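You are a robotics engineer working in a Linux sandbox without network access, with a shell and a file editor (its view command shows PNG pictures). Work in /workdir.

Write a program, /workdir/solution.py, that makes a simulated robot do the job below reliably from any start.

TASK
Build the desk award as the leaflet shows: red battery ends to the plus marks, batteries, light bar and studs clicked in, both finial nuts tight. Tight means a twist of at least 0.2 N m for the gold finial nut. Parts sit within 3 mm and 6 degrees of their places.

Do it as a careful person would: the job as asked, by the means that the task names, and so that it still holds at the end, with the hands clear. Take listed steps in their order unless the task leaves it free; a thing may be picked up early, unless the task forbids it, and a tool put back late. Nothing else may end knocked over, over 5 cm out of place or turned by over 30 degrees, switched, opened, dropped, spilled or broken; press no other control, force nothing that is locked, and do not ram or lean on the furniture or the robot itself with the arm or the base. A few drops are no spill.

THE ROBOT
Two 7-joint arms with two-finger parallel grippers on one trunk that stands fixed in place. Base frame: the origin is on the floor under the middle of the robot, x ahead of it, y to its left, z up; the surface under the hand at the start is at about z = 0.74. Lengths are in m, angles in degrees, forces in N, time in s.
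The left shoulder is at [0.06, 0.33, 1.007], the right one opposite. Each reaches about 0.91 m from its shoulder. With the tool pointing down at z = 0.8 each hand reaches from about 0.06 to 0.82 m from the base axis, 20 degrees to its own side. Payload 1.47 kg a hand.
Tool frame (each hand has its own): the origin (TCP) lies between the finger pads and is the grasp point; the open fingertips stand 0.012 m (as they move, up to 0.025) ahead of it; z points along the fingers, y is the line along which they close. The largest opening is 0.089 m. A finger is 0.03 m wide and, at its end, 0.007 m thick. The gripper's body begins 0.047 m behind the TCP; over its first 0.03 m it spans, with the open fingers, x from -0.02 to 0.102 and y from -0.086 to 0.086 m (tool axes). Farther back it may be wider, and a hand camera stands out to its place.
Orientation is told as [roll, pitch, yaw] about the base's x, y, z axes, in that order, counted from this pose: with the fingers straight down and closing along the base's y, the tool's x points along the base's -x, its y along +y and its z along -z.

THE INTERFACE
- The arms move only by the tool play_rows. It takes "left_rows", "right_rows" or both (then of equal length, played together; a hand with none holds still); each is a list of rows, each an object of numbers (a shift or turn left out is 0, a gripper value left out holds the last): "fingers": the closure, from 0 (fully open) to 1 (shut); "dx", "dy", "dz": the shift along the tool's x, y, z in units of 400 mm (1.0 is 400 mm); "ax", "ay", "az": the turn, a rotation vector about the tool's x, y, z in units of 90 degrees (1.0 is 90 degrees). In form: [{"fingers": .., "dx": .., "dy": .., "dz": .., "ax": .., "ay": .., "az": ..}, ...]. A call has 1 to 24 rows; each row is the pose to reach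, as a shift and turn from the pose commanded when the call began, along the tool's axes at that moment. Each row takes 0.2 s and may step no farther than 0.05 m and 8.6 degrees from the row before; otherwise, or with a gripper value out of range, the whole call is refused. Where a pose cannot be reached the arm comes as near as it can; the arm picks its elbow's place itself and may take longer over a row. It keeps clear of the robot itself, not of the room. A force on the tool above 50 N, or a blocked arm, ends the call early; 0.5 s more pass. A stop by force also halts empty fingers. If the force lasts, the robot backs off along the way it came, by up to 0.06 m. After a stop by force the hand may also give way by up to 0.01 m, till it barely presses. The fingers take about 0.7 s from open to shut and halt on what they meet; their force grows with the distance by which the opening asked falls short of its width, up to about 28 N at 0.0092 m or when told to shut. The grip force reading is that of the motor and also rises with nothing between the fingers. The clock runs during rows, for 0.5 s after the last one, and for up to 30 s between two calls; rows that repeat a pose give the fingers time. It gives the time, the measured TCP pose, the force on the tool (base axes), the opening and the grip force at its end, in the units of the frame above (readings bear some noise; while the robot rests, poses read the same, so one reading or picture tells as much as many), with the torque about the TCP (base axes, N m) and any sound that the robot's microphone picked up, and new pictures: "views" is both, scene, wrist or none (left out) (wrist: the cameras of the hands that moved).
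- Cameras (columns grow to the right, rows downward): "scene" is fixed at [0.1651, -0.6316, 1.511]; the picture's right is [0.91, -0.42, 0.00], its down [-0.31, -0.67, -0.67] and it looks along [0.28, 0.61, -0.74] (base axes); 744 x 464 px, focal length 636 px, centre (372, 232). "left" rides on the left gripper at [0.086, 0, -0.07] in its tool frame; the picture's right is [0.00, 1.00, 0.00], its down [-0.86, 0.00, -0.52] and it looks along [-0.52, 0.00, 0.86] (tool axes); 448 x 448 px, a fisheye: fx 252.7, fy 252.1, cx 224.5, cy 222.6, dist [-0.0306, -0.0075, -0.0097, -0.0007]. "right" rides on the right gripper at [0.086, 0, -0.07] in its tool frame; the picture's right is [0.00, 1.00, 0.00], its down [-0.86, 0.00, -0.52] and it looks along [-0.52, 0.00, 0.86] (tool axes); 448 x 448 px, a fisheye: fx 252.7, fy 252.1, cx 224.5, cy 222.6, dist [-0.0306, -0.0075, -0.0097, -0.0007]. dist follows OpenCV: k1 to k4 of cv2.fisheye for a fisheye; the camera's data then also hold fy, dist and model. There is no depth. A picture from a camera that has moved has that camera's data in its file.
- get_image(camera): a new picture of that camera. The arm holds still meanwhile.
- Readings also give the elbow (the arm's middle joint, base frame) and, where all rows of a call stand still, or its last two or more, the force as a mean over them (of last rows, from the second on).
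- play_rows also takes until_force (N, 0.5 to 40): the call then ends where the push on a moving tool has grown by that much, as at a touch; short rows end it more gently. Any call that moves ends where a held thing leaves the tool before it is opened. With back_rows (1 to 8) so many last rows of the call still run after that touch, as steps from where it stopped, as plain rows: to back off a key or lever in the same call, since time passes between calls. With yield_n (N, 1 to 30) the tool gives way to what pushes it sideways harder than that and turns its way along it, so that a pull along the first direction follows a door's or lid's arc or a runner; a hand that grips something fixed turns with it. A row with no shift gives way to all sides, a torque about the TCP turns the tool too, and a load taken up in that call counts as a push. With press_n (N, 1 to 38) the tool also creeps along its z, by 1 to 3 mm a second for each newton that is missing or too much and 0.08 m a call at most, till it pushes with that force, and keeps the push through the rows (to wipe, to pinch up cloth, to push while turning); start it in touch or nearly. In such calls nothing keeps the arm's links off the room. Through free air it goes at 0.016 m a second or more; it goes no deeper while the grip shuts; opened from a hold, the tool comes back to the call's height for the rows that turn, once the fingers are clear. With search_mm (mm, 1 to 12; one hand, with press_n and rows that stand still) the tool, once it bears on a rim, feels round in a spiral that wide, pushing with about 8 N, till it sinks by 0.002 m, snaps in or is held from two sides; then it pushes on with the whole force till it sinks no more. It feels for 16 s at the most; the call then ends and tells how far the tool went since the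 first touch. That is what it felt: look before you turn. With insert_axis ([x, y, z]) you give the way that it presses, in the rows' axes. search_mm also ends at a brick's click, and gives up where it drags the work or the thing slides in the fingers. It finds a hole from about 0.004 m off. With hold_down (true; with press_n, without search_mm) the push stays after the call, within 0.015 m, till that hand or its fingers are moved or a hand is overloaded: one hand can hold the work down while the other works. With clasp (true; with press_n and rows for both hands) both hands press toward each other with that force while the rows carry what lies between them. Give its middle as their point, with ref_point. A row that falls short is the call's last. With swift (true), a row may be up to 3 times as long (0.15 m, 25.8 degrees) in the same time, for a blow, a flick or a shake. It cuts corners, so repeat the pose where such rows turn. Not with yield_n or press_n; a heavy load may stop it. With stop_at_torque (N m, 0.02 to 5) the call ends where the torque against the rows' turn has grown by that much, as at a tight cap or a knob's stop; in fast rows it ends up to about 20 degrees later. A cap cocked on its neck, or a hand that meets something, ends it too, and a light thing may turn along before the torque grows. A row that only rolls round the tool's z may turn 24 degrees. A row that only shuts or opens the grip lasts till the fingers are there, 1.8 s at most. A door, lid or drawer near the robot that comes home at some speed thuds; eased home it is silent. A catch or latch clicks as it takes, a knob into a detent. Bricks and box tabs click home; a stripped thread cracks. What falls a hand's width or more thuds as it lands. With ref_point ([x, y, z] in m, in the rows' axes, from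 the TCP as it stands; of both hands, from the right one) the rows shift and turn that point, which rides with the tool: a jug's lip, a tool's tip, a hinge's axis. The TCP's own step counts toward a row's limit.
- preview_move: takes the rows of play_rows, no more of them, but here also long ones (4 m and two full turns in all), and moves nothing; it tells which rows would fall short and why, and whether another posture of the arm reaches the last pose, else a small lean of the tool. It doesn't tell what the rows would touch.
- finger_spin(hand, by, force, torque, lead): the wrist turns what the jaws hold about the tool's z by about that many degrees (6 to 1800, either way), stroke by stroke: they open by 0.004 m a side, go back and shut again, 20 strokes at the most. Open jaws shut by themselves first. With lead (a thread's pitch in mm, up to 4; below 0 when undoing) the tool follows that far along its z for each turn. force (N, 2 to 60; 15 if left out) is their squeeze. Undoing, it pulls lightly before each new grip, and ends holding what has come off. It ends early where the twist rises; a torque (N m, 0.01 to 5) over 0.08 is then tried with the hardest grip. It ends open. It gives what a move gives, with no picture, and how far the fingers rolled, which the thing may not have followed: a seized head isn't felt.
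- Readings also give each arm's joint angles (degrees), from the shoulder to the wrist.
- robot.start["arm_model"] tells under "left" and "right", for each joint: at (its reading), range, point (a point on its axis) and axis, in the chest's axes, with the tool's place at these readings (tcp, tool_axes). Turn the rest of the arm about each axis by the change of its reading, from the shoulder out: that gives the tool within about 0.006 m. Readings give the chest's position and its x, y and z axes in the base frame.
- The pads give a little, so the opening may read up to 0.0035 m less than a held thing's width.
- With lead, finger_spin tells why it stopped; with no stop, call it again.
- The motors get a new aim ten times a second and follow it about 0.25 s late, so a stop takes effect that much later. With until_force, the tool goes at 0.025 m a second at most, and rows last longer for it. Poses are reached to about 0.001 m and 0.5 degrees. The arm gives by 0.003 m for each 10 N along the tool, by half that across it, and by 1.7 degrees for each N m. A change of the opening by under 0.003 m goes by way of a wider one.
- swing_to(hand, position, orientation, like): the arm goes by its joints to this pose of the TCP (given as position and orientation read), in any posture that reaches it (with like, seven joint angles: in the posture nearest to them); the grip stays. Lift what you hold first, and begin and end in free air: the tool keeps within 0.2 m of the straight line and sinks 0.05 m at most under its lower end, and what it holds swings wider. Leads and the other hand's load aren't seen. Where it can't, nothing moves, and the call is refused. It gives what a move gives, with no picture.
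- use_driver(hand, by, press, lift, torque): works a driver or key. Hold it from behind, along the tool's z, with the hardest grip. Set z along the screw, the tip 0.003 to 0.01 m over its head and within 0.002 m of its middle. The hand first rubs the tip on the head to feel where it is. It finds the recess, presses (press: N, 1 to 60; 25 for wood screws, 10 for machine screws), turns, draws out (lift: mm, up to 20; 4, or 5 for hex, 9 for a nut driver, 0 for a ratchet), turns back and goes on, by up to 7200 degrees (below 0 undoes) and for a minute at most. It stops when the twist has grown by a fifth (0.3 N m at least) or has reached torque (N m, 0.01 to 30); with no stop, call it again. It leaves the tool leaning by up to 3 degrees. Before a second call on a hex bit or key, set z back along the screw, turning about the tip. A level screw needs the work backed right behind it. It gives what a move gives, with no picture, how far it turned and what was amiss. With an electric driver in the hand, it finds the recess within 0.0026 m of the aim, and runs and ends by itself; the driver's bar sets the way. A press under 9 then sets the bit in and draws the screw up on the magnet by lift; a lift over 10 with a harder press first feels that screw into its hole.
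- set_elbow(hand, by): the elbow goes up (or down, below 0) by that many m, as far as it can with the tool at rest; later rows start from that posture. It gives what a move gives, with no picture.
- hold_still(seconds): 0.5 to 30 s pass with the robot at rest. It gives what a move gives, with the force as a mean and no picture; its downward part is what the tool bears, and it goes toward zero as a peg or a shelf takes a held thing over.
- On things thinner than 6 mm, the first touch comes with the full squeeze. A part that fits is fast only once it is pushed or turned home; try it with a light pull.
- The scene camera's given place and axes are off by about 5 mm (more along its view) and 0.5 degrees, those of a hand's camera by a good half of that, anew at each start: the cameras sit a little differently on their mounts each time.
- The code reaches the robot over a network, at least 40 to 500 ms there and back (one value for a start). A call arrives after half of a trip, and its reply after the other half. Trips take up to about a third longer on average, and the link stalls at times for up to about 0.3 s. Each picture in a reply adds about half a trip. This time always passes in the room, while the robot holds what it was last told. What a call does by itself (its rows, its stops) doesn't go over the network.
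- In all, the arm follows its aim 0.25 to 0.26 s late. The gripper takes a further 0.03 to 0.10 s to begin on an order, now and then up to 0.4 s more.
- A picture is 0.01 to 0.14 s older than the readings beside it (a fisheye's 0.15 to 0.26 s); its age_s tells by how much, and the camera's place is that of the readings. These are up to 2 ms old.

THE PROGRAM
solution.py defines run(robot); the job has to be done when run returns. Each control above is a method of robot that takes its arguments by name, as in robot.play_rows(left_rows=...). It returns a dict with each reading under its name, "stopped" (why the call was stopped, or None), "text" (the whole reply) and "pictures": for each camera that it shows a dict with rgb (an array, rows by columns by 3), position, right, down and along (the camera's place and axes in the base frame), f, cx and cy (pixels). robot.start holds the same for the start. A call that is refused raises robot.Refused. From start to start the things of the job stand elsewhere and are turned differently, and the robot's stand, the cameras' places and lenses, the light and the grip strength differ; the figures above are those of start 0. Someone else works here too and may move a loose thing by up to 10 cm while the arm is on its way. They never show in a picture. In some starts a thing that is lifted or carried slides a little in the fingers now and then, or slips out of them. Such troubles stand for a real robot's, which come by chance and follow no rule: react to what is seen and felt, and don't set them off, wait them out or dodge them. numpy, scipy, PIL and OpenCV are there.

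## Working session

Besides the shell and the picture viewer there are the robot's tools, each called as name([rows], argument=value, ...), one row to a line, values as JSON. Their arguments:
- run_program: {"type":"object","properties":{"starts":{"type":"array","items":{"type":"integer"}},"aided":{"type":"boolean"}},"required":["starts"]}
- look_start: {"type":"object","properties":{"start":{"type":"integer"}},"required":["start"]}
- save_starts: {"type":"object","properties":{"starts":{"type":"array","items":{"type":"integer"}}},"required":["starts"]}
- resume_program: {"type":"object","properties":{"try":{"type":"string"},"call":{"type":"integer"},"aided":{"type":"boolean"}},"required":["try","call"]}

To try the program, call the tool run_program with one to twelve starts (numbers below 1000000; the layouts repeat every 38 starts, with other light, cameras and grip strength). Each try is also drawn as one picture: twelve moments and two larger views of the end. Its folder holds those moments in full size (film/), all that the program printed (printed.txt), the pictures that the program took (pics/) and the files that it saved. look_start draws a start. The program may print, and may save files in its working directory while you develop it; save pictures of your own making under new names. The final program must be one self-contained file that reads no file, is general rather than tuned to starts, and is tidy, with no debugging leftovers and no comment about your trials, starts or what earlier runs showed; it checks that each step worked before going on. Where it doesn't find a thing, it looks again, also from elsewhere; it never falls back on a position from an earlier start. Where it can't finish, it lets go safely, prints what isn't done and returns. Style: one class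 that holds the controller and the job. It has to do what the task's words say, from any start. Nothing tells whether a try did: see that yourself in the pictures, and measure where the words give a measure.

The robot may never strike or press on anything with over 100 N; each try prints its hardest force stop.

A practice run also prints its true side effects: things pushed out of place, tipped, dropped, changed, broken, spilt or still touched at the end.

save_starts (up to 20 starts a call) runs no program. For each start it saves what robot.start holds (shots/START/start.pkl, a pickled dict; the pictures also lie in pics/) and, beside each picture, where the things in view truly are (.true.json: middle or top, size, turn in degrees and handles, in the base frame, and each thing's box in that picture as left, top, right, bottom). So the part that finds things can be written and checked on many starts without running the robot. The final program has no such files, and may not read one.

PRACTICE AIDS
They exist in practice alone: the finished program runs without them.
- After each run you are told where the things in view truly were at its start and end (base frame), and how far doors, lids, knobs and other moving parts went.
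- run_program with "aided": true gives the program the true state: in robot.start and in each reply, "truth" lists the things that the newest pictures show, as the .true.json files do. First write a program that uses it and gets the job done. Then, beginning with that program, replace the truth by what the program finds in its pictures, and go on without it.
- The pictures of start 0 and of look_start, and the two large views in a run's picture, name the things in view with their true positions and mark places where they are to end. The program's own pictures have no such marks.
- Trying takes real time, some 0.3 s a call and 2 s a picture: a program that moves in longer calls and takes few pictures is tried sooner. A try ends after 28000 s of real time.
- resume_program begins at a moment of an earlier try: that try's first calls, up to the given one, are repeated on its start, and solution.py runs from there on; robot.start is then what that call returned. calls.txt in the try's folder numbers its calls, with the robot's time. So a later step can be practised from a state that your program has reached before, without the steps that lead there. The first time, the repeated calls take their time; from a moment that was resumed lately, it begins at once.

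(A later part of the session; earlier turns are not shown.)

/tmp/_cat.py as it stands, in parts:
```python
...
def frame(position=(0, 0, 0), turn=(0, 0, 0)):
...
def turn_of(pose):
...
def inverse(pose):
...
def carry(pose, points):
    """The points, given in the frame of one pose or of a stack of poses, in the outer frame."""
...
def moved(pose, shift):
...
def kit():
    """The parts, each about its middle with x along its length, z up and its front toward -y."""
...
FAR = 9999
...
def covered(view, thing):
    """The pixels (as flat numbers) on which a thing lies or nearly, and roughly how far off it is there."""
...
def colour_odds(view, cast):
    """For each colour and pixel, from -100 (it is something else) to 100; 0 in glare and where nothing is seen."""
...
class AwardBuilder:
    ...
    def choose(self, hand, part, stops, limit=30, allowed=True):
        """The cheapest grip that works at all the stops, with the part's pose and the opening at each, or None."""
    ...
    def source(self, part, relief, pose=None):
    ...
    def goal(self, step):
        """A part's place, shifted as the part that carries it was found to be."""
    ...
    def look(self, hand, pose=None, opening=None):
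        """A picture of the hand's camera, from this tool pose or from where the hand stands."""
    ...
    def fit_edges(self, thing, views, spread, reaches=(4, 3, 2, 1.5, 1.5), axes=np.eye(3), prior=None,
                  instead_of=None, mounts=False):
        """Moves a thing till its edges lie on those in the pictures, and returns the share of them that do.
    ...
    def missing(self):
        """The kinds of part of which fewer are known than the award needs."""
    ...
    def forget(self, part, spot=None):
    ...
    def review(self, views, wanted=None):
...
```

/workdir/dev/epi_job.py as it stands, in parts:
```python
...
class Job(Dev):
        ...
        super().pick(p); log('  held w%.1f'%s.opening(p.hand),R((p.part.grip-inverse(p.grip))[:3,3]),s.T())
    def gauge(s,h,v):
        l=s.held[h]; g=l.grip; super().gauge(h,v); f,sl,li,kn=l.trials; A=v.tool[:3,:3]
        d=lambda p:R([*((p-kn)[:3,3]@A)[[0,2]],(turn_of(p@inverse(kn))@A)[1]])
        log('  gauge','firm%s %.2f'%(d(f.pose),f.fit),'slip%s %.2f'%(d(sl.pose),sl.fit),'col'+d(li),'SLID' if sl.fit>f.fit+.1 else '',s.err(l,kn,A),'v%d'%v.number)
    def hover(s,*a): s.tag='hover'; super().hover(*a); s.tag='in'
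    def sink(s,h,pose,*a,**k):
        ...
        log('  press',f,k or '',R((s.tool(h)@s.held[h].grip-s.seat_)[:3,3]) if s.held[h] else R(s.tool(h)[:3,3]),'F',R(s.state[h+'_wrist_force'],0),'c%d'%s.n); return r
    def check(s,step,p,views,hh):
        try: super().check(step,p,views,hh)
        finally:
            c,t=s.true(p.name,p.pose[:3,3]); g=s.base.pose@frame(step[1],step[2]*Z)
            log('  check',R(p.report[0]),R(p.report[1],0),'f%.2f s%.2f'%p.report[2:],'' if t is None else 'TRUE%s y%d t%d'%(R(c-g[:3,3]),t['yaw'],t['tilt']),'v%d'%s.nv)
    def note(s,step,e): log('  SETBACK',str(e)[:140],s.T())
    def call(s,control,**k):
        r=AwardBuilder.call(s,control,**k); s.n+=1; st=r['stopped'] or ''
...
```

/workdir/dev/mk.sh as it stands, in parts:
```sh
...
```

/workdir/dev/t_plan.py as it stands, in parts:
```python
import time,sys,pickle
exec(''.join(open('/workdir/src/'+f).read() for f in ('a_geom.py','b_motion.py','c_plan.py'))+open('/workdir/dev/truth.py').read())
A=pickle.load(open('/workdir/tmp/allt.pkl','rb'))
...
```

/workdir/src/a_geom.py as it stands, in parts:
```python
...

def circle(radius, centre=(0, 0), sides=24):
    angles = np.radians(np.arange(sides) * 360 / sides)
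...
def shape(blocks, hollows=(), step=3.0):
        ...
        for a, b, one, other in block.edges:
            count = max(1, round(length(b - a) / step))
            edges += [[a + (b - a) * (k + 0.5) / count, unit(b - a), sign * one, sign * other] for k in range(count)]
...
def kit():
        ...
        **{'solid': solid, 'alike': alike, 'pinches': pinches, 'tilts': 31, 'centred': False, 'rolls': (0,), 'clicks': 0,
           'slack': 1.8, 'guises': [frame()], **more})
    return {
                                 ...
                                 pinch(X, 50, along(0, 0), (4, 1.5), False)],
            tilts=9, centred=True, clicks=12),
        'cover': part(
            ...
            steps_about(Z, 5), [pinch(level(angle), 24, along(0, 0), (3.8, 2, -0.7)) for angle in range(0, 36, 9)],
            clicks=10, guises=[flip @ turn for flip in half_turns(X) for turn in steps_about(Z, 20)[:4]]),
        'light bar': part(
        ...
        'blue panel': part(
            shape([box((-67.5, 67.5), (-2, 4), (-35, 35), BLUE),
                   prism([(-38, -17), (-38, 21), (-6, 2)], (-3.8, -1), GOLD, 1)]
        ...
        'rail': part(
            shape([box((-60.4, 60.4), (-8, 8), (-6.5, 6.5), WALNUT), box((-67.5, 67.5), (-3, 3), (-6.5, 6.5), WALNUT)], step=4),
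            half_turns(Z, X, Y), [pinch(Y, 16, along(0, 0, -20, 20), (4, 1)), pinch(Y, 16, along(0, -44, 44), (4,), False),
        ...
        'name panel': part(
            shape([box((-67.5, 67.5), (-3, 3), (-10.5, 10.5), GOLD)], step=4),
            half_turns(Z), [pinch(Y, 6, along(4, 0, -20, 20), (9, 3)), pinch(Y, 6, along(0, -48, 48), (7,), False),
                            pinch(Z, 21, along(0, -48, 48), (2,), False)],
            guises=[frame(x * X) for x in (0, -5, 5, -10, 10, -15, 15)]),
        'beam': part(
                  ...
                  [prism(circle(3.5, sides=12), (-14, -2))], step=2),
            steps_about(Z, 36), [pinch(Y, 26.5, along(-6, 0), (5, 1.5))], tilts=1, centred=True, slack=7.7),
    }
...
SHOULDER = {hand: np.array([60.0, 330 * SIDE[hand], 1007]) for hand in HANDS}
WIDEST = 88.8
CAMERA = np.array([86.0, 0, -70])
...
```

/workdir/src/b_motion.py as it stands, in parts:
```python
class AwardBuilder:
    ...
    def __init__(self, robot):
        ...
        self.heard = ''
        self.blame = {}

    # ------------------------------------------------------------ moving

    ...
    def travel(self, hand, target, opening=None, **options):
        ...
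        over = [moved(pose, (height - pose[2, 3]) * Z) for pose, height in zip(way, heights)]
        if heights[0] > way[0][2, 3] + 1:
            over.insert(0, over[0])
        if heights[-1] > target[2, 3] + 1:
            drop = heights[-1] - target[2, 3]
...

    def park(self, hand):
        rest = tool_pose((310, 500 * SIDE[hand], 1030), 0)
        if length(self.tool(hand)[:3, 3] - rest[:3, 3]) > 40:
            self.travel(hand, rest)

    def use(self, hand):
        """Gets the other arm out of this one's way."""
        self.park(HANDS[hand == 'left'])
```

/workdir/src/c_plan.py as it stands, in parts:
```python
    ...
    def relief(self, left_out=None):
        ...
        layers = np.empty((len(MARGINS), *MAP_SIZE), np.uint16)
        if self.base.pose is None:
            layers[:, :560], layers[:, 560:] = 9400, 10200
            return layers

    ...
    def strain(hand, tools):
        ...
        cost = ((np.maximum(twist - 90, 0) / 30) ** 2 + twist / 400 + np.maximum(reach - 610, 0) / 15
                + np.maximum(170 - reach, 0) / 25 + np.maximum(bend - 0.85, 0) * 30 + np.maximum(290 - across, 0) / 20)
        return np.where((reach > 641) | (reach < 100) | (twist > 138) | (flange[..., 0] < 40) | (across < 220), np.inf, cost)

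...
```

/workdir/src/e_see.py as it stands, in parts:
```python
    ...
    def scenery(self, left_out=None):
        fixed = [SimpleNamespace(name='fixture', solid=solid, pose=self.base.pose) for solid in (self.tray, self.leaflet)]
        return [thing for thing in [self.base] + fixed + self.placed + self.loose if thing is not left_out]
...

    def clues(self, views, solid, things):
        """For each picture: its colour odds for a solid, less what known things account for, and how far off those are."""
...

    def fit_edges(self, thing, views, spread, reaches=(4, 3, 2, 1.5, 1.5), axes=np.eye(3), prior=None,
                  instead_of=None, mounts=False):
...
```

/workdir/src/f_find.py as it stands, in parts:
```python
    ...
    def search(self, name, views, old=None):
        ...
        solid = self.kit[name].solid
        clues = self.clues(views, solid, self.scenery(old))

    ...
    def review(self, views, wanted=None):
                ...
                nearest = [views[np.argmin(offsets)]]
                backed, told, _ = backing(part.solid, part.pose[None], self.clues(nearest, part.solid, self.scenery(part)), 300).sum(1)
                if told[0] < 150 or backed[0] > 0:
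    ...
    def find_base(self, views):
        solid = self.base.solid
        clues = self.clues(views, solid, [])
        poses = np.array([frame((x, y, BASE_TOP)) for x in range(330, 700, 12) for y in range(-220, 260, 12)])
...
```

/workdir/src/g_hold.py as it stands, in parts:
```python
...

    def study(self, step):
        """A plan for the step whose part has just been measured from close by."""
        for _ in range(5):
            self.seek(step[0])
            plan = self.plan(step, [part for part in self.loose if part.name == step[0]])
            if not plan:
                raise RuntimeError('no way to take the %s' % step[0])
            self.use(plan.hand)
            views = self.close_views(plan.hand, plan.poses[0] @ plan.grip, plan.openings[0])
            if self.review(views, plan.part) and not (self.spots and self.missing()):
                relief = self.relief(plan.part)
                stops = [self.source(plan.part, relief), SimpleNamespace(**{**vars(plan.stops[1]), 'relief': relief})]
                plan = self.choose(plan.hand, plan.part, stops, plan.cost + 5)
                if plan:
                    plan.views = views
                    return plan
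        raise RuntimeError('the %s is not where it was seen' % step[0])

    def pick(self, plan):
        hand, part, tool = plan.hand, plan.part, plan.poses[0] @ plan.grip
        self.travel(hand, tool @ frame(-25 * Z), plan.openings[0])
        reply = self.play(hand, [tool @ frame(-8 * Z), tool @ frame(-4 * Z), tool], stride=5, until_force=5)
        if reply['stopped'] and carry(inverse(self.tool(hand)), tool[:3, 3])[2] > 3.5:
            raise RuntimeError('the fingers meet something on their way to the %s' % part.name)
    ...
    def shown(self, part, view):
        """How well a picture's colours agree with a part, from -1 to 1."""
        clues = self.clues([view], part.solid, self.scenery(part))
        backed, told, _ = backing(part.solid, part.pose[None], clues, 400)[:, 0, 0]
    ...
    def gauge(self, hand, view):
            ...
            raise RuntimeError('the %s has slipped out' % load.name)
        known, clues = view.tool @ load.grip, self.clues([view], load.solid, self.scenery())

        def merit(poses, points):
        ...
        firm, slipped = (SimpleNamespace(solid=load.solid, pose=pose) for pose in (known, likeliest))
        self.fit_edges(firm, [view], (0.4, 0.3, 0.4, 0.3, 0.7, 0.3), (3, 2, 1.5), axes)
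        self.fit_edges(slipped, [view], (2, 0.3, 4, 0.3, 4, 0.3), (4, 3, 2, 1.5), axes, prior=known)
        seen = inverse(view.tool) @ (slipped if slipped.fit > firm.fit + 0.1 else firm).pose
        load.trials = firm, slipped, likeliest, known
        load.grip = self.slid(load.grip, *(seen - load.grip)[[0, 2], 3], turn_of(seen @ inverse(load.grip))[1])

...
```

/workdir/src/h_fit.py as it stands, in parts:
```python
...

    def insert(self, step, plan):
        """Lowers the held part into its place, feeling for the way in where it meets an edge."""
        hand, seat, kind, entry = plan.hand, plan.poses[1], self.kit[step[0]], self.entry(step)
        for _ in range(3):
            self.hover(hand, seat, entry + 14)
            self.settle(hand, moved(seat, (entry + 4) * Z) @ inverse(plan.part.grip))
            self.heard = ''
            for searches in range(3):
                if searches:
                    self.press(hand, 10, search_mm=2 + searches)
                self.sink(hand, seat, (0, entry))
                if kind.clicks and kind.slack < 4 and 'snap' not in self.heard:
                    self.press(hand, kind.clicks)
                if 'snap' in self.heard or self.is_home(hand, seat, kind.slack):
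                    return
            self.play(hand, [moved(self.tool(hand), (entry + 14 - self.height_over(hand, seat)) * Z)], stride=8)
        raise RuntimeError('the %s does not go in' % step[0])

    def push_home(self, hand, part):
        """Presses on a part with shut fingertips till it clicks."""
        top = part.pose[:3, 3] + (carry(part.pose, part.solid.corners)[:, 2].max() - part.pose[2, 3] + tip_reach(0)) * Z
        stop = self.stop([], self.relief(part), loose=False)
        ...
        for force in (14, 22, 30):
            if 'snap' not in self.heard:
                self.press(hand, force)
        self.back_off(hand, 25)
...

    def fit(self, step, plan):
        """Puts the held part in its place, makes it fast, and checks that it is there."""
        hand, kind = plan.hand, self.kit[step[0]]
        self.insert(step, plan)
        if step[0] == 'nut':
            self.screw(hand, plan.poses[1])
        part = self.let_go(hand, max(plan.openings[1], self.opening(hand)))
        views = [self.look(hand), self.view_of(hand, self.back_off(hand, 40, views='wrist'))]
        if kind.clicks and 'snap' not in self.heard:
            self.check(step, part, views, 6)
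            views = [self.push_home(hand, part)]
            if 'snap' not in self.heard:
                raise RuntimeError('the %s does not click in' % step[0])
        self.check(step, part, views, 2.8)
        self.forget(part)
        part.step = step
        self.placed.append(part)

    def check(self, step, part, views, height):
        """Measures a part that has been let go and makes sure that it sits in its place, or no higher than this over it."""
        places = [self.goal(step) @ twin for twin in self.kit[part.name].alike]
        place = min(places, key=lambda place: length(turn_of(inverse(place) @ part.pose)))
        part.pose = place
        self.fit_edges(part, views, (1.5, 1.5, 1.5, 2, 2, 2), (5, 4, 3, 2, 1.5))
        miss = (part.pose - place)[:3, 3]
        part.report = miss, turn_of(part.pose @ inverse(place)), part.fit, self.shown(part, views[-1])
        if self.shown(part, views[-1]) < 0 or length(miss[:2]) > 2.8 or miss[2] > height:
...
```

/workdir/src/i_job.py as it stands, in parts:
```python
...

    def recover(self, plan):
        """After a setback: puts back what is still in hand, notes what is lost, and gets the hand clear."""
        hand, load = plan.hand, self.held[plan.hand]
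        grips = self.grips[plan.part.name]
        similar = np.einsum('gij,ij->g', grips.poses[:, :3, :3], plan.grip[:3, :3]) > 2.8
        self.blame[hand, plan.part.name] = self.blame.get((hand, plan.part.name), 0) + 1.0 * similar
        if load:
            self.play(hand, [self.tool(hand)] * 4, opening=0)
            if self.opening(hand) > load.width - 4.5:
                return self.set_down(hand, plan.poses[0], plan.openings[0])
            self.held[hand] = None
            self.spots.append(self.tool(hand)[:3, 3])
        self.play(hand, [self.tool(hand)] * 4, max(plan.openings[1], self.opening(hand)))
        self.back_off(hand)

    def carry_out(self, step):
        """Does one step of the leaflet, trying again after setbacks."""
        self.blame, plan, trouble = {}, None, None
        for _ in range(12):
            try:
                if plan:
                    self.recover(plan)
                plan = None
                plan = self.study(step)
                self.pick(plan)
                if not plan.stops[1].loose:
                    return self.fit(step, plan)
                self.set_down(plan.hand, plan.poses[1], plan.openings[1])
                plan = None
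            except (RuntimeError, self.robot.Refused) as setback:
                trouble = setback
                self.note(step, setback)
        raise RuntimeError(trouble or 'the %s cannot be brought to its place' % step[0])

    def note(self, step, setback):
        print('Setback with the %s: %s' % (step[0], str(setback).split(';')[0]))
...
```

```bash
cd /workdir; cat > /tmp/j.py <<'E'
exec(open('/workdir/dev/ld.py').read())
V=pickles('/workdir/runs/013_start31/views.pkl')
for n in (93,94,98,99,100,102):
    d=V[n]; print(n,d['tag'],d['call'],d['tool'][:3,3].round(1))
    for t in d['truth'] or []:
        c=np.array(t['centre'])*1000
        if abs(c[0]-440)<70 and abs(c[1]-30)<120: print('    ',t['name'],c.round(1).tolist(),t['yaw'],t['tilt'],{k:v for k,v in t.items() if k not in('name','centre','yaw','tilt','size','box','boxes','top','middle')} if n==99 else '')
E
timeout 100 python /tmp/j.py | cut -c1-200
```

```text
93 in 254 [457.2  29.5 884.1]
     maple battery cover [399.0, 30.0, 785.0] -90.0 0 
     grooved maple pillar [457.0, 105.0, 834.0] -90.0 0 
     grooved maple pillar [456.0, -46.0, 834.0] 89.0 0 
     blue play panel [456.0, 30.0, 824.0] -90.0 0 
     walnut middle rail [457.0, 30.0, 866.0] 90.0 0 
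     green battery cell [399.0, 30.0, 770.0] -91.0 0 
     green battery cell [399.0, -27.0, 770.0] -90.0 13 
     green battery cell [399.0, 87.0, 771.0] -90.0 4 
     blue star stud [398.0, -20.0, 797.0] 54.0 0 
     blue star stud [399.0, 80.0, 797.0] -89.0 0 
     blue star stud [399.0, 30.0, 797.0] -169.0 0 
94 in 255 [457.2  32.6 923.9]
     maple battery cover [399.0, 30.0, 785.0] -90.0 0 
     grooved maple pillar [457.0, 105.0, 834.0] -90.0 0 
     grooved maple pillar [456.0, -46.0, 834.0] 89.0 0 
     blue play panel [456.0, 30.0, 824.0] -90.0 0 
     walnut middle rail [457.0, 30.0, 866.0] 90.0 0 
     green battery cell [399.0, 30.0, 770.0] -91.0 0 
     green battery cell [399.0, -27.0, 770.0] -90.0 13 
     green battery cell [399.0, 87.0, 771.0] -90.0 4 
     blue star stud [398.0, -20.0, 797.0] 54.0 0 
     blue star stud [399.0, 80.0, 797.0] -89.0 0 
     blue star stud [399.0, 30.0, 797.0] -169.0 0 
98 hover 262 [457.3  30.2 937.7]
     maple battery cover [399.0, 30.0, 785.0] -90.0 0 
     grooved maple pillar [457.0, 105.0, 834.0] -90.0 0 
     grooved maple pillar [456.0, -46.0, 834.0] 89.0 0 
     blue play panel [456.0, 30.0, 824.0] -90.0 0 
     walnut middle rail [457.0, 30.0, 866.0] 90.0 0 
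     gold name panel [457.0, 27.0, 918.0] -90.0 0 
     green battery cell [399.0, 30.0, 770.0] -91.0 0 
     green battery cell [399.0, -27.0, 770.0] -90.0 13 
     green battery cell [399.0, 87.0, 771.0] -90.0 4 
     blue star stud [398.0, -20.0, 797.0] 54.0 0 
     blue star stud [399.0, 80.0, 797.0] -89.0 0 
     blue star stud [399.0, 30.0, 797.0] -169.0 0 
99 in 269 [456.5  31.1 902.3]
     maple battery cover [399.0, 30.0, 785.0] -90.0 0 {'foot_top_z': [0.774, 0.797]}
     grooved maple pillar [457.0, 105.0, 834.0] -90.0 0 {'foot_top_z': [0.774, 0.894]}
     grooved maple pillar [456.0, -46.0, 834.0] 89.0 0 {'foot_top_z': [0.774, 0.894]}
     blue play panel [456.0, 30.0, 824.0] -90.0 0 {'foot_top_z': [0.789, 0.859]}
     walnut middle rail [457.0, 29.0, 865.0] 90.0 0 {'foot_top_z': [0.859, 0.872]}
     gold name panel [456.0, 28.0, 882.0] -90.0 0 {'foot_top_z': [0.872, 0.893]}
     green battery cell [399.0, 30.0, 770.0] -91.0 0 {'foot_top_z': [0.763, 0.777]}
     green battery cell [399.0, -27.0, 770.0] -90.0 13 {'foot_top_z': [0.762, 0.778]}
     green battery cell [399.0, 87.0, 771.0] -90.0 4 {'foot_top_z': [0.764, 0.779]}
     blue star stud [398.0, -20.0, 797.0] 54.0 0 {'foot_top_z': [0.791, 0.802]}
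     blue star stud [399.0, 80.0, 797.0] -89.0 0 {'foot_top_z': [0.791, 0.802]}
     blue star stud [399.0, 30.0, 797.0] -169.0 0 {'foot_top_z': [0.791, 0.802]}
100 in 270 [456.6  30.2 942.3]
     maple battery cover [399.0, 30.0, 785.0] -90.0 0 
     grooved maple pillar [457.0, 105.0, 834.0] -90.0 0 
     grooved maple pillar [456.0, -46.0, 834.0] 89.0 0 
     blue play panel [456.0, 30.0, 824.0] -90.0 0 
     walnut middle rail [457.0, 29.0, 865.0] 90.0 0 
     gold name panel [456.0, 28.0, 882.0] -90.0 0 
     green battery cell [399.0, 30.0, 770.0] -91.0 0 
     green battery cell [399.0, -27.0, 770.0] -90.0 13 
     green battery cell [399.0, 87.0, 771.0] -90.0 4 
     blue star stud [398.0, -20.0, 797.0] 54.0 0 
     blue star stud [399.0, 80.0, 797.0] -89.0 0 
     blue star stud [399.0, 30.0, 797.0] -169.0 0 
102 close 275 [457.5  49.5 948.1]
     maple battery cover [399.0, 30.0, 785.0] -90.0 0 
     grooved maple pillar [457.0, 105.0, 834.0] -90.0 0 
     grooved maple pillar [456.0, -46.0, 834.0] 89.0 0 
     blue play panel [456.0, 30.0, 824.0] -90.0 0 
     walnut middle rail [457.0, 29.0, 865.0] 90.0 0 
     gold name panel [456.0, 28.0, 882.0] -90.0 0 
     green battery cell [399.0, 30.0, 770.0] -91.0 0 
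     green battery cell [399.0, -27.0, 770.0] -90.0 13 
     green battery cell [399.0, 87.0, 771.0] -90.0 4 
     blue star stud [398.0, -20.0, 797.0] 54.0 0 
     blue star stud [399.0, 80.0, 797.0] -89.0 0 
     blue star stud [399.0, 30.0, 797.0] -169.0 0 
```

```bash
cd /workdir; cat runs/013_start31/printed.txt | head; cat > /tmp/j.py <<'E'
exec(open('/workdir/dev/ld.py').read())
V=pickles('/workdir/runs/013_start31/views.pkl')
for d in V:
    lb=[t for t in d['truth'] or [] if 'light' in t['name']]
    if lb and d['number']>55: print(d['number'],d['call'],lb[0]['centre'],lb[0]['yaw'],lb[0]['tilt'],lb[0].get('foot_top_z'))
print(V[99]['truth'][0])
E
timeout 100 python /tmp/j.py | cut -c1-400 | tail -30; python -c "
from PIL import Image
a=Image.open('/workdir/runs/013_start31/film/09_518s.png');b=Image.open('/workdir/runs/013_start31/film/10_711s.png');print(a.size)"
```

```text
Stopped: no way to take the name panel. Not done: name panel, beam, crest, nut, nut.
{'name': 'maple battery cover', 'centre': [0.399, 0.03, 0.785], 'size': [0.216, 0.056, 0.023], 'yaw': -90.0, 'tilt': 0, 'foot_top_z': [0.774, 0.797]}
(640, 400)
```

View /workdir/runs/013_start31/film/11_828s.png

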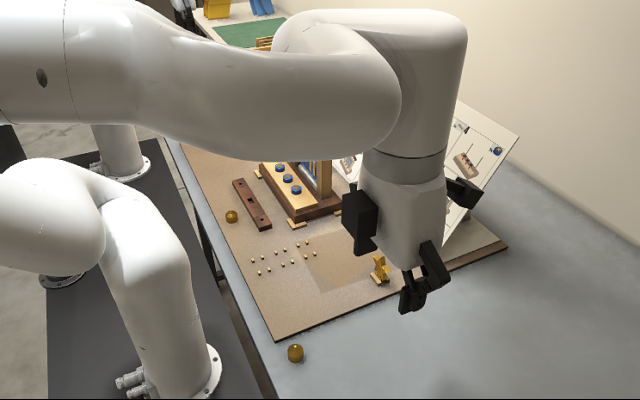

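```bash
cd /workdir; cat > /tmp/j.py <<'E'
exec(open('/workdir/dev/ld.py').read())
ims=[];o=[]
for n in (95,96,98,100,101):
    b,v=moment(13,31,n)
    c=np.array([557,339,759.]) if n<98 else np.array([457,30,890.])
    ims.append(label(crop(v,c,140,1),n)); o.append(crop(oddsview(b,v),c,140,1))
sheet(ims+o,5)
E
timeout 100 python /tmp/j.py
```

```text
(no output)
```

View /workdir/tmp/a.png

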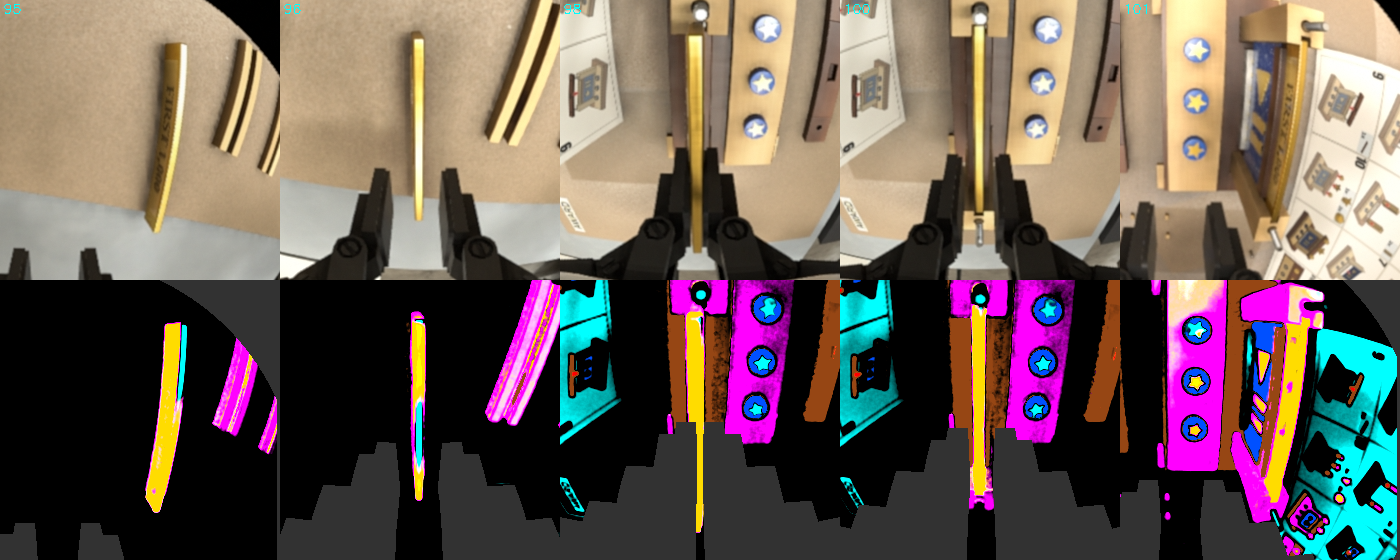

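```bash
cd /workdir; cat > /tmp/j.py <<'E'
exec(open('/workdir/dev/ld.py').read())
ims=[]
for n in (95,96,97):
    b,v=moment(13,31,n)
    t=[t for t in v.truth if 'name' in t['name']][0]; print(t)
    p=SimpleNamespace(name='name panel',solid=b.kit['name panel'].solid,pose=moved(tpose(t),(0.7,0.9,0)))
    q=[x for x in moment(13,31,97)[0].loose if x.name=='name panel'][0]
    for e in (-62,62):
        c=carry(p.pose,(e,0,3.))
        ims.append(np.vstack([label(crop(v,c,19,6,th),n) for th in ([],[p],[q])]))
sheet(ims,6)
E
timeout 100 python /tmp/j.py
```

```text
{'name': 'gold name panel', 'centre': [0.557, 0.339, 0.759], 'size': [0.135, 0.006, 0.021], 'yaw': -77.0, 'tilt': 0, 'foot_top_z': [0.749, 0.77]}
{'name': 'gold name panel', 'centre': [0.557, 0.339, 0.759], 'size': [0.135, 0.006, 0.021], 'yaw': -77.0, 'tilt': 0, 'foot_top_z': [0.749, 0.77]}
{'name': 'gold name panel', 'centre': [0.557, 0.339, 0.759], 'size': [0.135, 0.006, 0.021], 'yaw': -77.0, 'tilt': 0, 'foot_top_z': [0.749, 0.77]}
```

View /workdir/tmp/a.png

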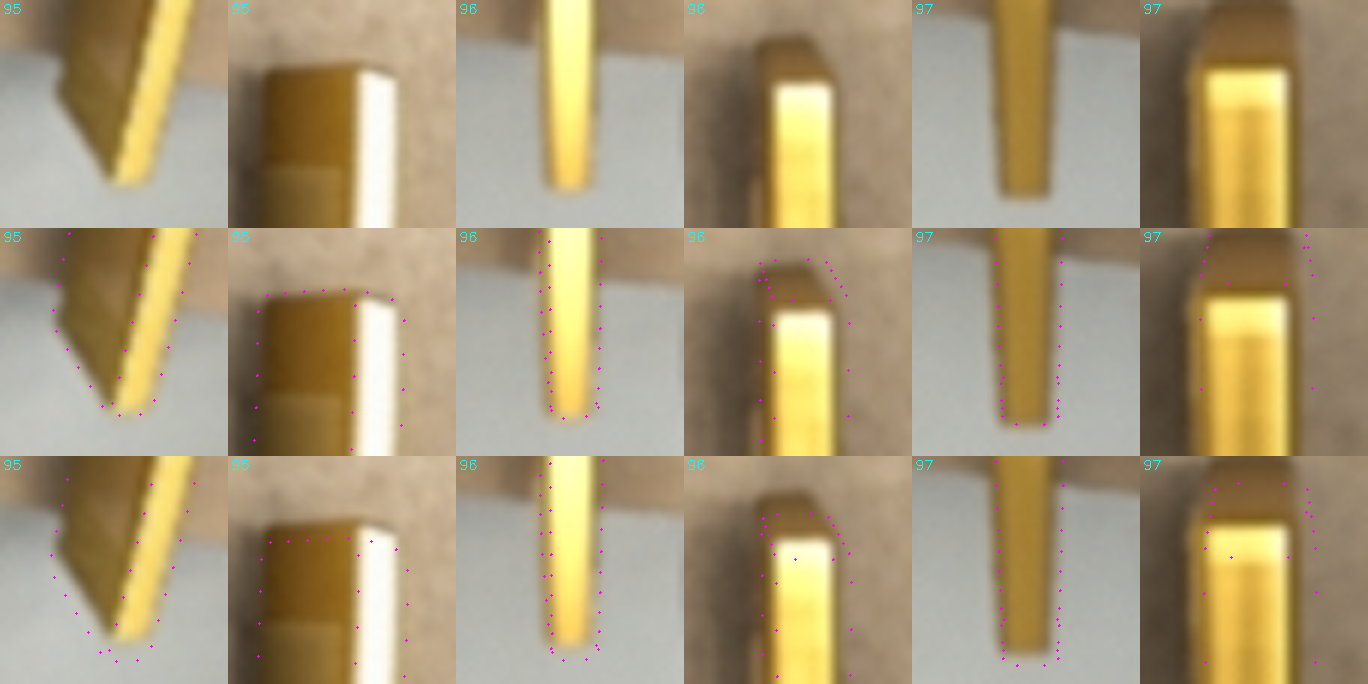

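```bash
cd /workdir; cat > /tmp/j.py <<'E'
exec(open('/workdir/dev/ld.py').read())
V=pickles('/workdir/runs/013_start31/views.pkl')
print([(d['number'],d['tag']) for d in V if d['tag']=='pick'][:14])
ims=[]
for name,ns,es in (('rail',(89,90,91),((-60,0,3.),(60,0,3.))),('blue panel',(83,84,85),((-62,0,30.),(62,0,30.)))):
  row=[]
  for n in ns:
    b,v=moment(13,31,n)
    t=[t for t in v.truth if tname(t)==name][0]
    p=SimpleNamespace(name=name,solid=b.kit[name].solid,pose=moved(tpose(t),(0.7,0.9,0)))
    for e in es:
        c=carry(p.pose,e)
        row.append(np.vstack([label(crop(v,c,28,4,th,gain=1.5 if name=='rail' else 1.1),n) for th in ([],[p])]))
  ims+=row
sheet(ims,6)
E
timeout 100 python /tmp/j.py
```

```text
[(18, 'pick'), (24, 'pick'), (30, 'pick'), (36, 'pick'), (45, 'pick'), (52, 'pick'), (58, 'pick'), (65, 'pick'), (72, 'pick'), (78, 'pick'), (85, 'pick'), (91, 'pick'), (97, 'pick'), (143, 'pick')]
```

View /workdir/tmp/a.png

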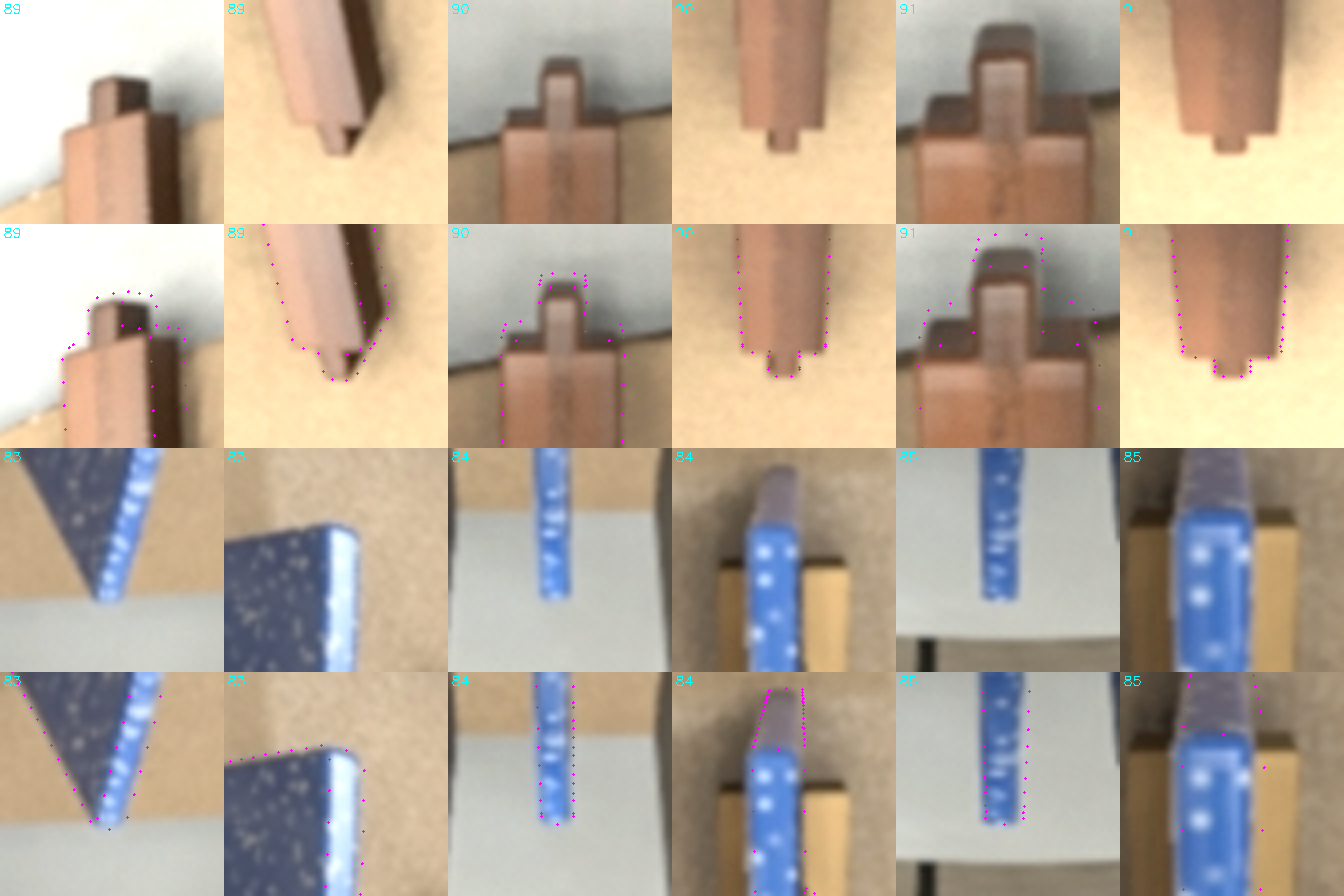

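```bash
cd /workdir; cp -r src tmp/src_013; python - <<'E'
import re
def sub(f,a,b,n=1):
    s=open('src/'+f).read(); assert s.count(a)>=1,(f,a); assert n!=1 or s.count(a)==1,(f,a,s.count(a)); open('src/'+f,'w').write(s.replace(a,b))
# chamfers
sub('a_geom.py','''def circle(radius,''','''def slab(xs, ys, zs, colour):
    """A box with all its edges bevelled by 1 mm."""
    return convex([corner + (1 - face) * (-1) ** np.array(ends) for face in (X, Y, Z) for ends in np.ndindex(2, 2, 2)
                   for corner in [np.array([span[end] for span, end in zip((xs, ys, zs), ends)])]], colour)


def circle(radius,''')
sub('a_geom.py','box((-67.5, 67.5), (-2, 4), (-35, 35), BLUE)','slab((-67.5, 67.5), (-2, 4), (-35, 35), BLUE)')
sub('a_geom.py','box((-67.5, 67.5), (-3, 3), (-6.5, 6.5), WALNUT)','slab((-67.5, 67.5), (-3, 3), (-6.5, 6.5), WALNUT)')
sub('a_geom.py','box((-67.5, 67.5), (-3, 3), (-10.5, 10.5), GOLD)','slab((-67.5, 67.5), (-3, 3), (-10.5, 10.5), GOLD)')
sub('a_geom.py','count = max(1, round(length(b - a) / step))','count = max(3 if length(b - a) > 3.5 else 1, round(length(b - a) / step))')
sub('a_geom.py','(0, -5, 5, -10, 10, -15, 15)','(0, -2, 2, -4, 4, -7, 7, -10, 10, -14, 14)')
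# clues
sub('e_see.py','''        fixed = [SimpleNamespace(name''','''        if self.base.pose is None:
            return []
        fixed = [SimpleNamespace(name''')
s=open('src/e_see.py').read()
a=s.index('    def clues('); b=s.index('    def fit_edges')
s=s[:a]+'''    def clues(self, views, solid, itself=None):
        """For each picture: its colour odds for a solid, less what other things account for, and how far off those are."""
        clues, own = [], list(set(solid.colours) - {STEEL})
        for view in views:
            if view.odds is None:
                view.odds = colour_odds(view, self.cast[view.hand])
            odds, depth = view.odds.copy(), np.full(view.odds.shape[1], FAR, np.uint16)
            odds[own] = np.maximum(odds[own], odds[own + [WHITE] * (GOLD in own)].max(0).clip(None, 0))
            kept = covered(view, itself)[0] if itself else []
            unclaimed = odds[:, kept]
            for thing in self.scenery(itself):
                key = id(thing.solid), thing.pose.tobytes()
                if key not in view.masks:
                    view.masks[key] = covered(view, thing)
                pixels, distances = view.masks[key]
                depth[pixels] = np.minimum(depth[pixels], distances)
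                passes_for_gold = thing.name == 'pillar' or thing.name == 'cover' and not self.is_placed(thing)
                for colour in set(own) & {*thing.solid.colours, *[GOLD] * passes_for_gold}:
                    odds[colour, pixels] = odds[colour, pixels].clip(None, 0)
            odds[:, kept] = unclaimed
            clues.append((view, odds, depth))
        return clues

'''+s[b:]
open('src/e_see.py','w').write(s)
sub('f_find.py','self.clues(views, solid, self.scenery(old))','self.clues(views, solid, old)')
sub('f_find.py','self.clues(nearest, part.solid, self.scenery(part))','self.clues(nearest, part.solid, part)')
sub('f_find.py','self.clues(views, solid, [])','self.clues(views, solid)')
sub('g_hold.py','self.clues([view], part.solid, self.scenery(part))','self.clues([view], part.solid, part)')
sub('g_hold.py','''        known, clues = view.tool @ load.grip, self.clues([view], load.solid, self.scenery())
''','''        load.pose = known = view.tool @ load.grip
        clues = self.clues([view], load.solid, load)
''')
sub('g_hold.py','(0.4, 0.3, 0.4, 0.3, 0.7, 0.3)','(0.4, 1, 0.4, 0.3, 0.7, 0.5)')
sub('g_hold.py','(2, 0.3, 4, 0.3, 4, 0.3)','(2, 1, 4, 0.3, 4, 0.5)')
# elbow
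sub('b_motion.py','''        if heights[0] > way[0][2, 3] + 1:
            over.insert(0, over[0])
''','''        if abs(self.state[hand + '_joint angles'][2]) > 22:
            self.go(hand, [over[0]] * 2)
            self.call('set_elbow', hand=hand, by=0.3)
        elif heights[0] > way[0][2, 3] + 1:
            over.insert(0, over[0])
''')
sub('b_motion.py','''    def park(self, hand):
        rest = tool_pose((310, 500 * SIDE[hand], 1030), 0)
        if length(self.tool(hand)[:3, 3] - rest[:3, 3]) > 40:
            self.travel(hand, rest)
''','''    def park(self, hand):
        rest = tool_pose(REST[hand], 0)
        if length(self.tool(hand)[:3, 3] - rest[:3, 3]) > 40:
            self.travel(hand, rest)

    def unwind(self, hand):
        """Brings an arm whose shoulder has wound up back to its usual posture, high over the bench."""
        if np.abs(self.state[hand + '_joint angles'])[[0, 2]].max() > 110:
            self.play(hand, [moved(self.tool(hand), (REST[hand][2] + 30 - self.tool(hand)[2, 3]) * Z)])
            if self.tool(hand)[2, 3] > REST[hand][2] - 20:
                self.call('swing_to', hand=hand, position=(REST[hand] / 1000).tolist(), orientation=[0, 0, 180],
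                          like=[-30, -35, 0, 137, 0, 77, -30])
''')
sub('a_geom.py','''WIDEST = 88.8''','''REST = {hand: np.array([310.0, 500 * SIDE[hand], 1030]) for hand in HANDS}
WIDEST = 88.8''')
sub('c_plan.py','''np.maximum(290 - across, 0) / 20)''','''np.maximum(290 - across, 0) / 20
                + np.maximum(-SIDE[hand] * tools[..., 1, 3] - 50, 0) / 100)''')
E
cat dev/t_close.py dev/par.sh; grep -n "clues" dev/*.py | cut -c1-150
```

```text
exec(open('/workdir/dev/t_find.py').read().split("if __name__")[0])
for st in eval(sys.argv[1]):
    b,V=world(st); T=b.loose; b.loose=[SimpleNamespace(name=n,solid=b.kit[n].solid,pose=p) for n,p in pickle.load(open('/workdir/tmp/found%d.pkl'%st,'rb'))]
    out=['%d'%st]; t0=time.time(); R=[]
    for i,t in enumerate(T):
        U=closeup(V,i,t); c=[p for p in b.loose if p.name==t.name and length(p.pose[:3,3]-t.pose[:3,3])<30]
        if len(U)<2 or not c: continue
        old=min(c,key=lambda p:length(p.pose[:3,3]-t.pose[:3,3]))
        f=b.search(t.name,U,old)
        if not f: out.append(t.name+' NONE'); continue
        j=judge(t.name,f.pose,[t],2.4)
        R.append((t.name,t.t['tilt'],(f.pose-t.pose)[:3,3],f.share,f.fit,f.least))
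        if j or f.least<.45 or f.fit<.45: out.append('%s s%.2f f%.2f m%.2f'%(j or t.name,f.share,f.fit,f.least))
    print(' | '.join(out),'%.0fs'%(time.time()-t0),flush=True); pickle.dump(R,open('/workdir/tmp/close%d.pkl'%st,'wb'))
#!/bin/bash
# par.sh script a b : runs starts a..b-1 on two processes
timeout 560 python $1 "range($2,$3,2)" $4 > /workdir/tmp/o1.txt 2>&1 &
timeout 560 python $1 "range($2+1,$3,2)" $4 > /workdir/tmp/o2.txt 2>&1; wait
cat /workdir/tmp/o1.txt /workdir/tmp/o2.txt | cut -c1-420
```

```bash
cd /workdir; cat > dev/ed.py <<'E'
def sub(f,a,b,n=1):
    p=f if '/' in f else 'src/'+f
    s=open(p).read(); assert s.count(a)>=1,(f,a); assert n!=1 or s.count(a)==1,(f,a,s.count(a)); open(p,'w').write(s.replace(a,b))
def method(f,name,new):
    """replace a whole def (method or function) by new text"""
    import re
    p=f if '/' in f else 'src/'+f
    s=open(p).read(); m=re.search(r'^( *)(@staticmethod\n *)?def %s\('%name,s,re.M); assert m,(f,name)
    ind=len(m.group(1)); rest=s[m.end():]
    e=re.search(r'\n\n+(?= {0,%d}\S)'%ind,rest)
    end=m.end()+e.start()+1 if e else len(s)
    open(p,'w').write(s[:m.start()]+new.lstrip('\n').rstrip()+'\n'+s[end:] if new.strip() else s[:m.start()]+s[end:].lstrip('\n'))
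E
python - <<'E'
exec(open('dev/ed.py').read())
method('g_hold.py','study','''
    def study(self, step):
        """A plan for the step whose part has just been measured from close by."""
        for _ in range(5):
            self.seek(step[0])
            parts = [part for part in self.loose if part.name == step[0]]
            parts = [part for part in parts if self.sits(step, part, 12, 6)] or parts
            plan = self.intent = self.plan(step, parts)
            if not plan:
                for part in parts:
                    self.review(self.views_over(part.pose[:3, 3]), part)
                continue
            self.use(plan.hand)
            views = self.close_views(plan.hand, plan.poses[0] @ plan.grip, plan.openings[0])
            if self.review(views, plan.part) and not (self.spots and self.missing()):
                relief = self.relief(plan.part)
                stops = [self.source(plan.part, relief), SimpleNamespace(**{**vars(plan.stops[1]), 'relief': relief})]
                plan = self.choose(plan.hand, plan.part, stops, plan.cost + 5)
                if plan:
                    plan.views, self.intent = views, plan
                    return plan
        raise RuntimeError('no way is seen to take the %s' % step[0])
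''')
method('h_fit.py','is_home','''
    def has_clicked(self):
        return self.heard.rfind('snap') > self.heard.rfind('pop')

    def place_of(self, step, part):
        """Of the poses that a part may have in its place, the nearest to its own."""
        places = [self.goal(step) @ twin for twin in self.kit[part.name].alike]
        return min(places, key=lambda place: length(turn_of(inverse(place) @ part.pose)))

    def sits(self, step, part, height, aside=3):
        """Whether a part is in its place, or straight over it by no more than this height."""
        miss = inverse(self.place_of(step, part)) @ part.pose
        shift = (part.pose - self.goal(step))[:3, 3]
        return length(shift[:2]) < aside and shift[2] < height and np.abs(turn_of(miss)).max() < 10
''')
method('h_fit.py','insert','''
    def insert(self, step, plan):
        """Lowers the held part into its place, feeling for the way in where it meets an edge."""
        hand, seat, kind, entry = plan.hand, plan.poses[1], self.kit[step[0]], self.entry(step)
        for _ in range(2):
            self.hover(hand, seat, entry + 14)
            self.settle(hand, moved(seat, (entry + 4) * Z) @ inverse(plan.part.grip))
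            for searches in range(4):
                guided = searches and 'sank' in (self.press(hand, 10, search_mm=2 + searches)['stopped'] or '')
                self.sink(hand, seat, (0, entry))
                if kind.clicks and kind.slack < 4 and not self.has_clicked():
                    self.press(hand, kind.clicks)
                if self.has_clicked() or self.height_over(hand, seat) <= kind.slack:
                    return
                if guided and not kind.clicks and self.height_over(hand, seat) <= kind.slack + 7:
                    self.gauge(hand, self.look(hand))
                    if self.height_over(hand, seat) <= kind.slack or searches > 1:
                        return
            self.play(hand, [moved(self.tool(hand), (entry + 14 - self.height_over(hand, seat)) * Z)], stride=8)
        raise RuntimeError('the %s does not go in' % step[0])
''')
sub('h_fit.py',"if 'snap' not in self.heard:\n                self.press(hand, force)","if not self.has_clicked():\n                self.press(hand, force)")
method('h_fit.py','fit','''
    def fit(self, step, plan):
        """Puts the part in its place unless it is there, makes it fast, and checks it."""
        hand, part, kind, views = plan.hand, plan.part, self.kit[step[0]], plan.views
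        there = self.sits(step, part, kind.slack + 1.5)
        if not there or step[0] == 'nut':
            self.pick(plan)
            if not there:
                self.insert(step, plan)
            if step[0] == 'nut':
                self.screw(hand, plan.poses[1])
            self.let_go(hand, max(plan.openings[1], self.opening(hand)))
            views = [self.look(hand), self.view_of(hand, self.back_off(hand, 40, views='wrist'))]
        if kind.clicks and not self.has_clicked():
            self.check(step, part, views, 7)
            views = [self.push_home(hand, part)]
            if not self.has_clicked():
                raise RuntimeError('the %s does not click in' % step[0])
        self.check(step, part, views, 3)
        self.forget(part)
        part.step = step
        self.placed.append(part)
''')
method('h_fit.py','check','''
    def check(self, step, part, views, height):
        """Measures a part that has been let go and makes sure that it sits in its place, or no higher than this over it."""
        part.pose = self.place_of(step, part)
        self.fit_edges(part, views, (1.5, 1.5, 1.5, 2, 2, 2), (5, 4, 3, 2, 1.5))
        if self.shown(part, views[-1]) < 0 or not self.sits(step, part, height):
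            raise RuntimeError('the %s does not sit in its place' % step[0])
''')
method('i_job.py','recover','''
    def recover(self, plan):
        """After a setback: puts back what is still in hand, notes what is lost, and gets the hand clear."""
        hand, load = plan.hand, self.held[plan.hand]
        similar = np.einsum('gij,ij->g', self.grips[plan.part.name].poses[:, :3, :3], plan.grip[:3, :3]) > 2.8
        self.blame[hand, plan.part.name] = self.blame.get((hand, plan.part.name), 0) + 0.5 + similar
        if load:
            self.play(hand, [self.tool(hand)] * 4, opening=0)
            if self.opening(hand) > load.width - 4.5:
                return self.set_down(hand, plan.poses[0], plan.openings[0])
            self.held[hand] = None
            self.spots.append(self.tool(hand)[:3, 3])
        self.play(hand, [self.tool(hand)] * 4, max(plan.openings[1], self.opening(hand)))
        self.back_off(hand)
        self.unwind(hand)
''')
method('i_job.py','carry_out','''
    def carry_out(self, step):
        """Does one step of the leaflet, trying again after setbacks."""
        self.blame, self.intent, self.heard, trouble = {}, None, '', None
        for _ in range(12):
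            try:
                if self.intent:
                    self.recover(self.intent)
                    self.intent = None
                plan = self.study(step)
                if not plan.stops[1].loose or self.sits(step, plan.part, 3):
                    return self.fit(step, plan)
                self.pick(plan)
                self.set_down(plan.hand, plan.poses[1], plan.openings[1])
                self.intent = None
            except (RuntimeError, self.robot.Refused) as setback:
                trouble = setback
                self.note(step, setback)
        raise RuntimeError(trouble or 'the %s cannot be brought to its place' % step[0])
''')
sub('b_motion.py',"        self.blame = {}\n","        self.blame = {}\n        self.intent = None\n")
sub('g_hold.py',"        load.trials = firm, slipped, likeliest, known\n","")
# dev logging
method('dev/epi_job.py','gauge','''
    def gauge(s,h,v):
        l=s.held[h]; g=l.grip; super().gauge(h,v); A=v.tool[:3,:3]
        log('  gauge',R([*(l.grip-g)[[0,2],3],turn_of(l.grip@inverse(g))[1]]),s.err(l,v.tool@g,A),'v%d'%v.number)
''')
method('dev/epi_job.py','check','''
    def check(s,step,p,views,hh):
        try: super().check(step,p,views,hh)
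        finally:
            c,t=s.true(p.name,p.pose[:3,3]); g=s.place_of(step,p)
            log('  check',R((p.pose-g)[:3,3]),R(turn_of(p.pose@inverse(g)),0),'f%.2f s%.2f'%(p.fit,s.shown(p,views[-1])),'' if t is None else 'TRUE%s y%d t%d'%(R(c-(s.base.pose@frame(step[1]))[:3,3]),t['yaw'],t['tilt']),'v%d'%s.nv)
''')
E
cat dev/epi_job.py | sed -n 28,62p
```

```text
        return f
    def carry_out(s,step): log('STEP',step[0],step[1][1],s.T(),'cpu%d'%time.process_time()); return super().carry_out(step)
    def pick(s,p):
        s.tag='pick'
        log('  plan',p.hand,'relay' if p.stops[1].loose else 'fit','%.1f'%p.cost,R(p.poses[0][:3,3],0),'>',R(p.poses[1][:3,3],0),'lean',R([slant(-(q@p.grip)[:3,2]) for q in p.poses],0),'head',R([heading_and_lean(q@p.grip)[0] for q in p.poses],0),'grip',R(p.grip[:3,3],0),p.openings)
        super().pick(p); log('  held w%.1f'%s.opening(p.hand),R((p.part.grip-inverse(p.grip))[:3,3]),s.T())
    def gauge(s,h,v):
        l=s.held[h]; g=l.grip; super().gauge(h,v); A=v.tool[:3,:3]
        log('  gauge',R([*(l.grip-g)[[0,2],3],turn_of(l.grip@inverse(g))[1]]),s.err(l,v.tool@g,A),'v%d'%v.number)Traceback (most recent call last):
  File "<stdin>", line 137, in <module>
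  File "<string>", line 8, in method
AssertionError: ('dev/epi_job.py', 'check')
```

```bash
cd /workdir; python - <<'E'
exec(open('dev/ed.py').read())
s=open('dev/epi_job.py').read()
old=open('runs/013_start31/solution.py').read()
tail=old[old.index("    def hover(s,*a)"):]
a=tail.index("    def check(s,step"); b=tail.index("    def note(s")
tail=tail[:a]+'''    def check(s,step,p,views,hh):
        try: super().check(step,p,views,hh)
        finally:
            c,t=s.true(p.name,p.pose[:3,3]); g=s.place_of(step,p)
            log('  check',R((p.pose-g)[:3,3]),R(turn_of(p.pose@inverse(g)),0),'f%.2f s%.2f'%(p.fit,s.shown(p,views[-1])),'' if t is None else 'TRUE%s y%d t%d'%(R(c-(s.base.pose@frame(step[1]))[:3,3]),t['yaw'],t['tilt']),'v%d'%s.nv)
'''+tail[b:]
open('dev/epi_job.py','w').write(s.rstrip()+'\n'+tail)
sub('h_fit.py','''        miss = inverse(self.place_of(step, part)) @ part.pose
        shift = (part.pose - self.goal(step))[:3, 3]
        return length(shift[:2]) < aside and shift[2] < height and np.abs(turn_of(miss)).max() < 10
''','''        turn = turn_of(inverse(self.place_of(step, part)) @ part.pose) * (1 - self.kit[part.name].spins)
        shift = (part.pose - self.goal(step))[:3, 3]
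        return length(shift[:2]) < aside and shift[2] < height and np.abs(turn).max() < 10
''')
sub('a_geom.py',"""'slack': 1.8, 'guises': [frame()], **more})""","""'slack': 1.8, 'spins': 0, 'guises': [frame()], **more})""")
sub('a_geom.py',"tilts=9, centred=True, clicks=12)","tilts=9, centred=True, clicks=12, spins=X)")
sub('a_geom.py',"clicks=10, guises=","clicks=10, spins=Z, guises=")
sub('a_geom.py',"tilts=1, centred=True, slack=7.7)","tilts=1, centred=True, slack=7.7, spins=Z)")
E
dev/mk.sh job; cat > /tmp/j.py <<'E'
exec(open('/workdir/dev/ld.py').read())
R=lambda x:np.round(x,1).tolist()
for name,ns in (('name panel',(95,96)),('rail',(89,90)),('blue panel',(83,84)),('name panel',(101,102))):
    b,v=moment(13,31,ns[0]); U=[getview(b,n) for n in ns]
    p=[p for p in b.loose if p.name==name][0]; t=[t for t in v.truth if tname(t)==name][0]
    t0=time.time(); f=b.search(name,U,p)
    print(name,R((f.pose-tpose(t))[:3,3]),'%.2f %.2f %.2f'%(f.fit,f.share,f.least),'%.1fs'%(time.time()-t0), b.shown(f,U[0]),b.shown(f,U[1]))
E
timeout 200 python /tmp/j.py
```

```text
1610 solution.py
name panel [1.4, 1.0, 0.5] 0.65 0.65 0.79 0.6s 0.9648811321871409 0.7625763848434689
rail [0.1, 0.2, 0.5] 0.67 0.92 0.96 0.2s 0.981551634567525 0.9785445501837308
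blue panel [1.4, 1.2, 0.0] 0.68 0.77 0.74 0.4s 0.9911863163483244 0.6510282970484697
name panel [0.5, 4.8, 1.2] 0.72 0.83 0.89 0.5s 0.9624287129845339 0.8700587996810023
```

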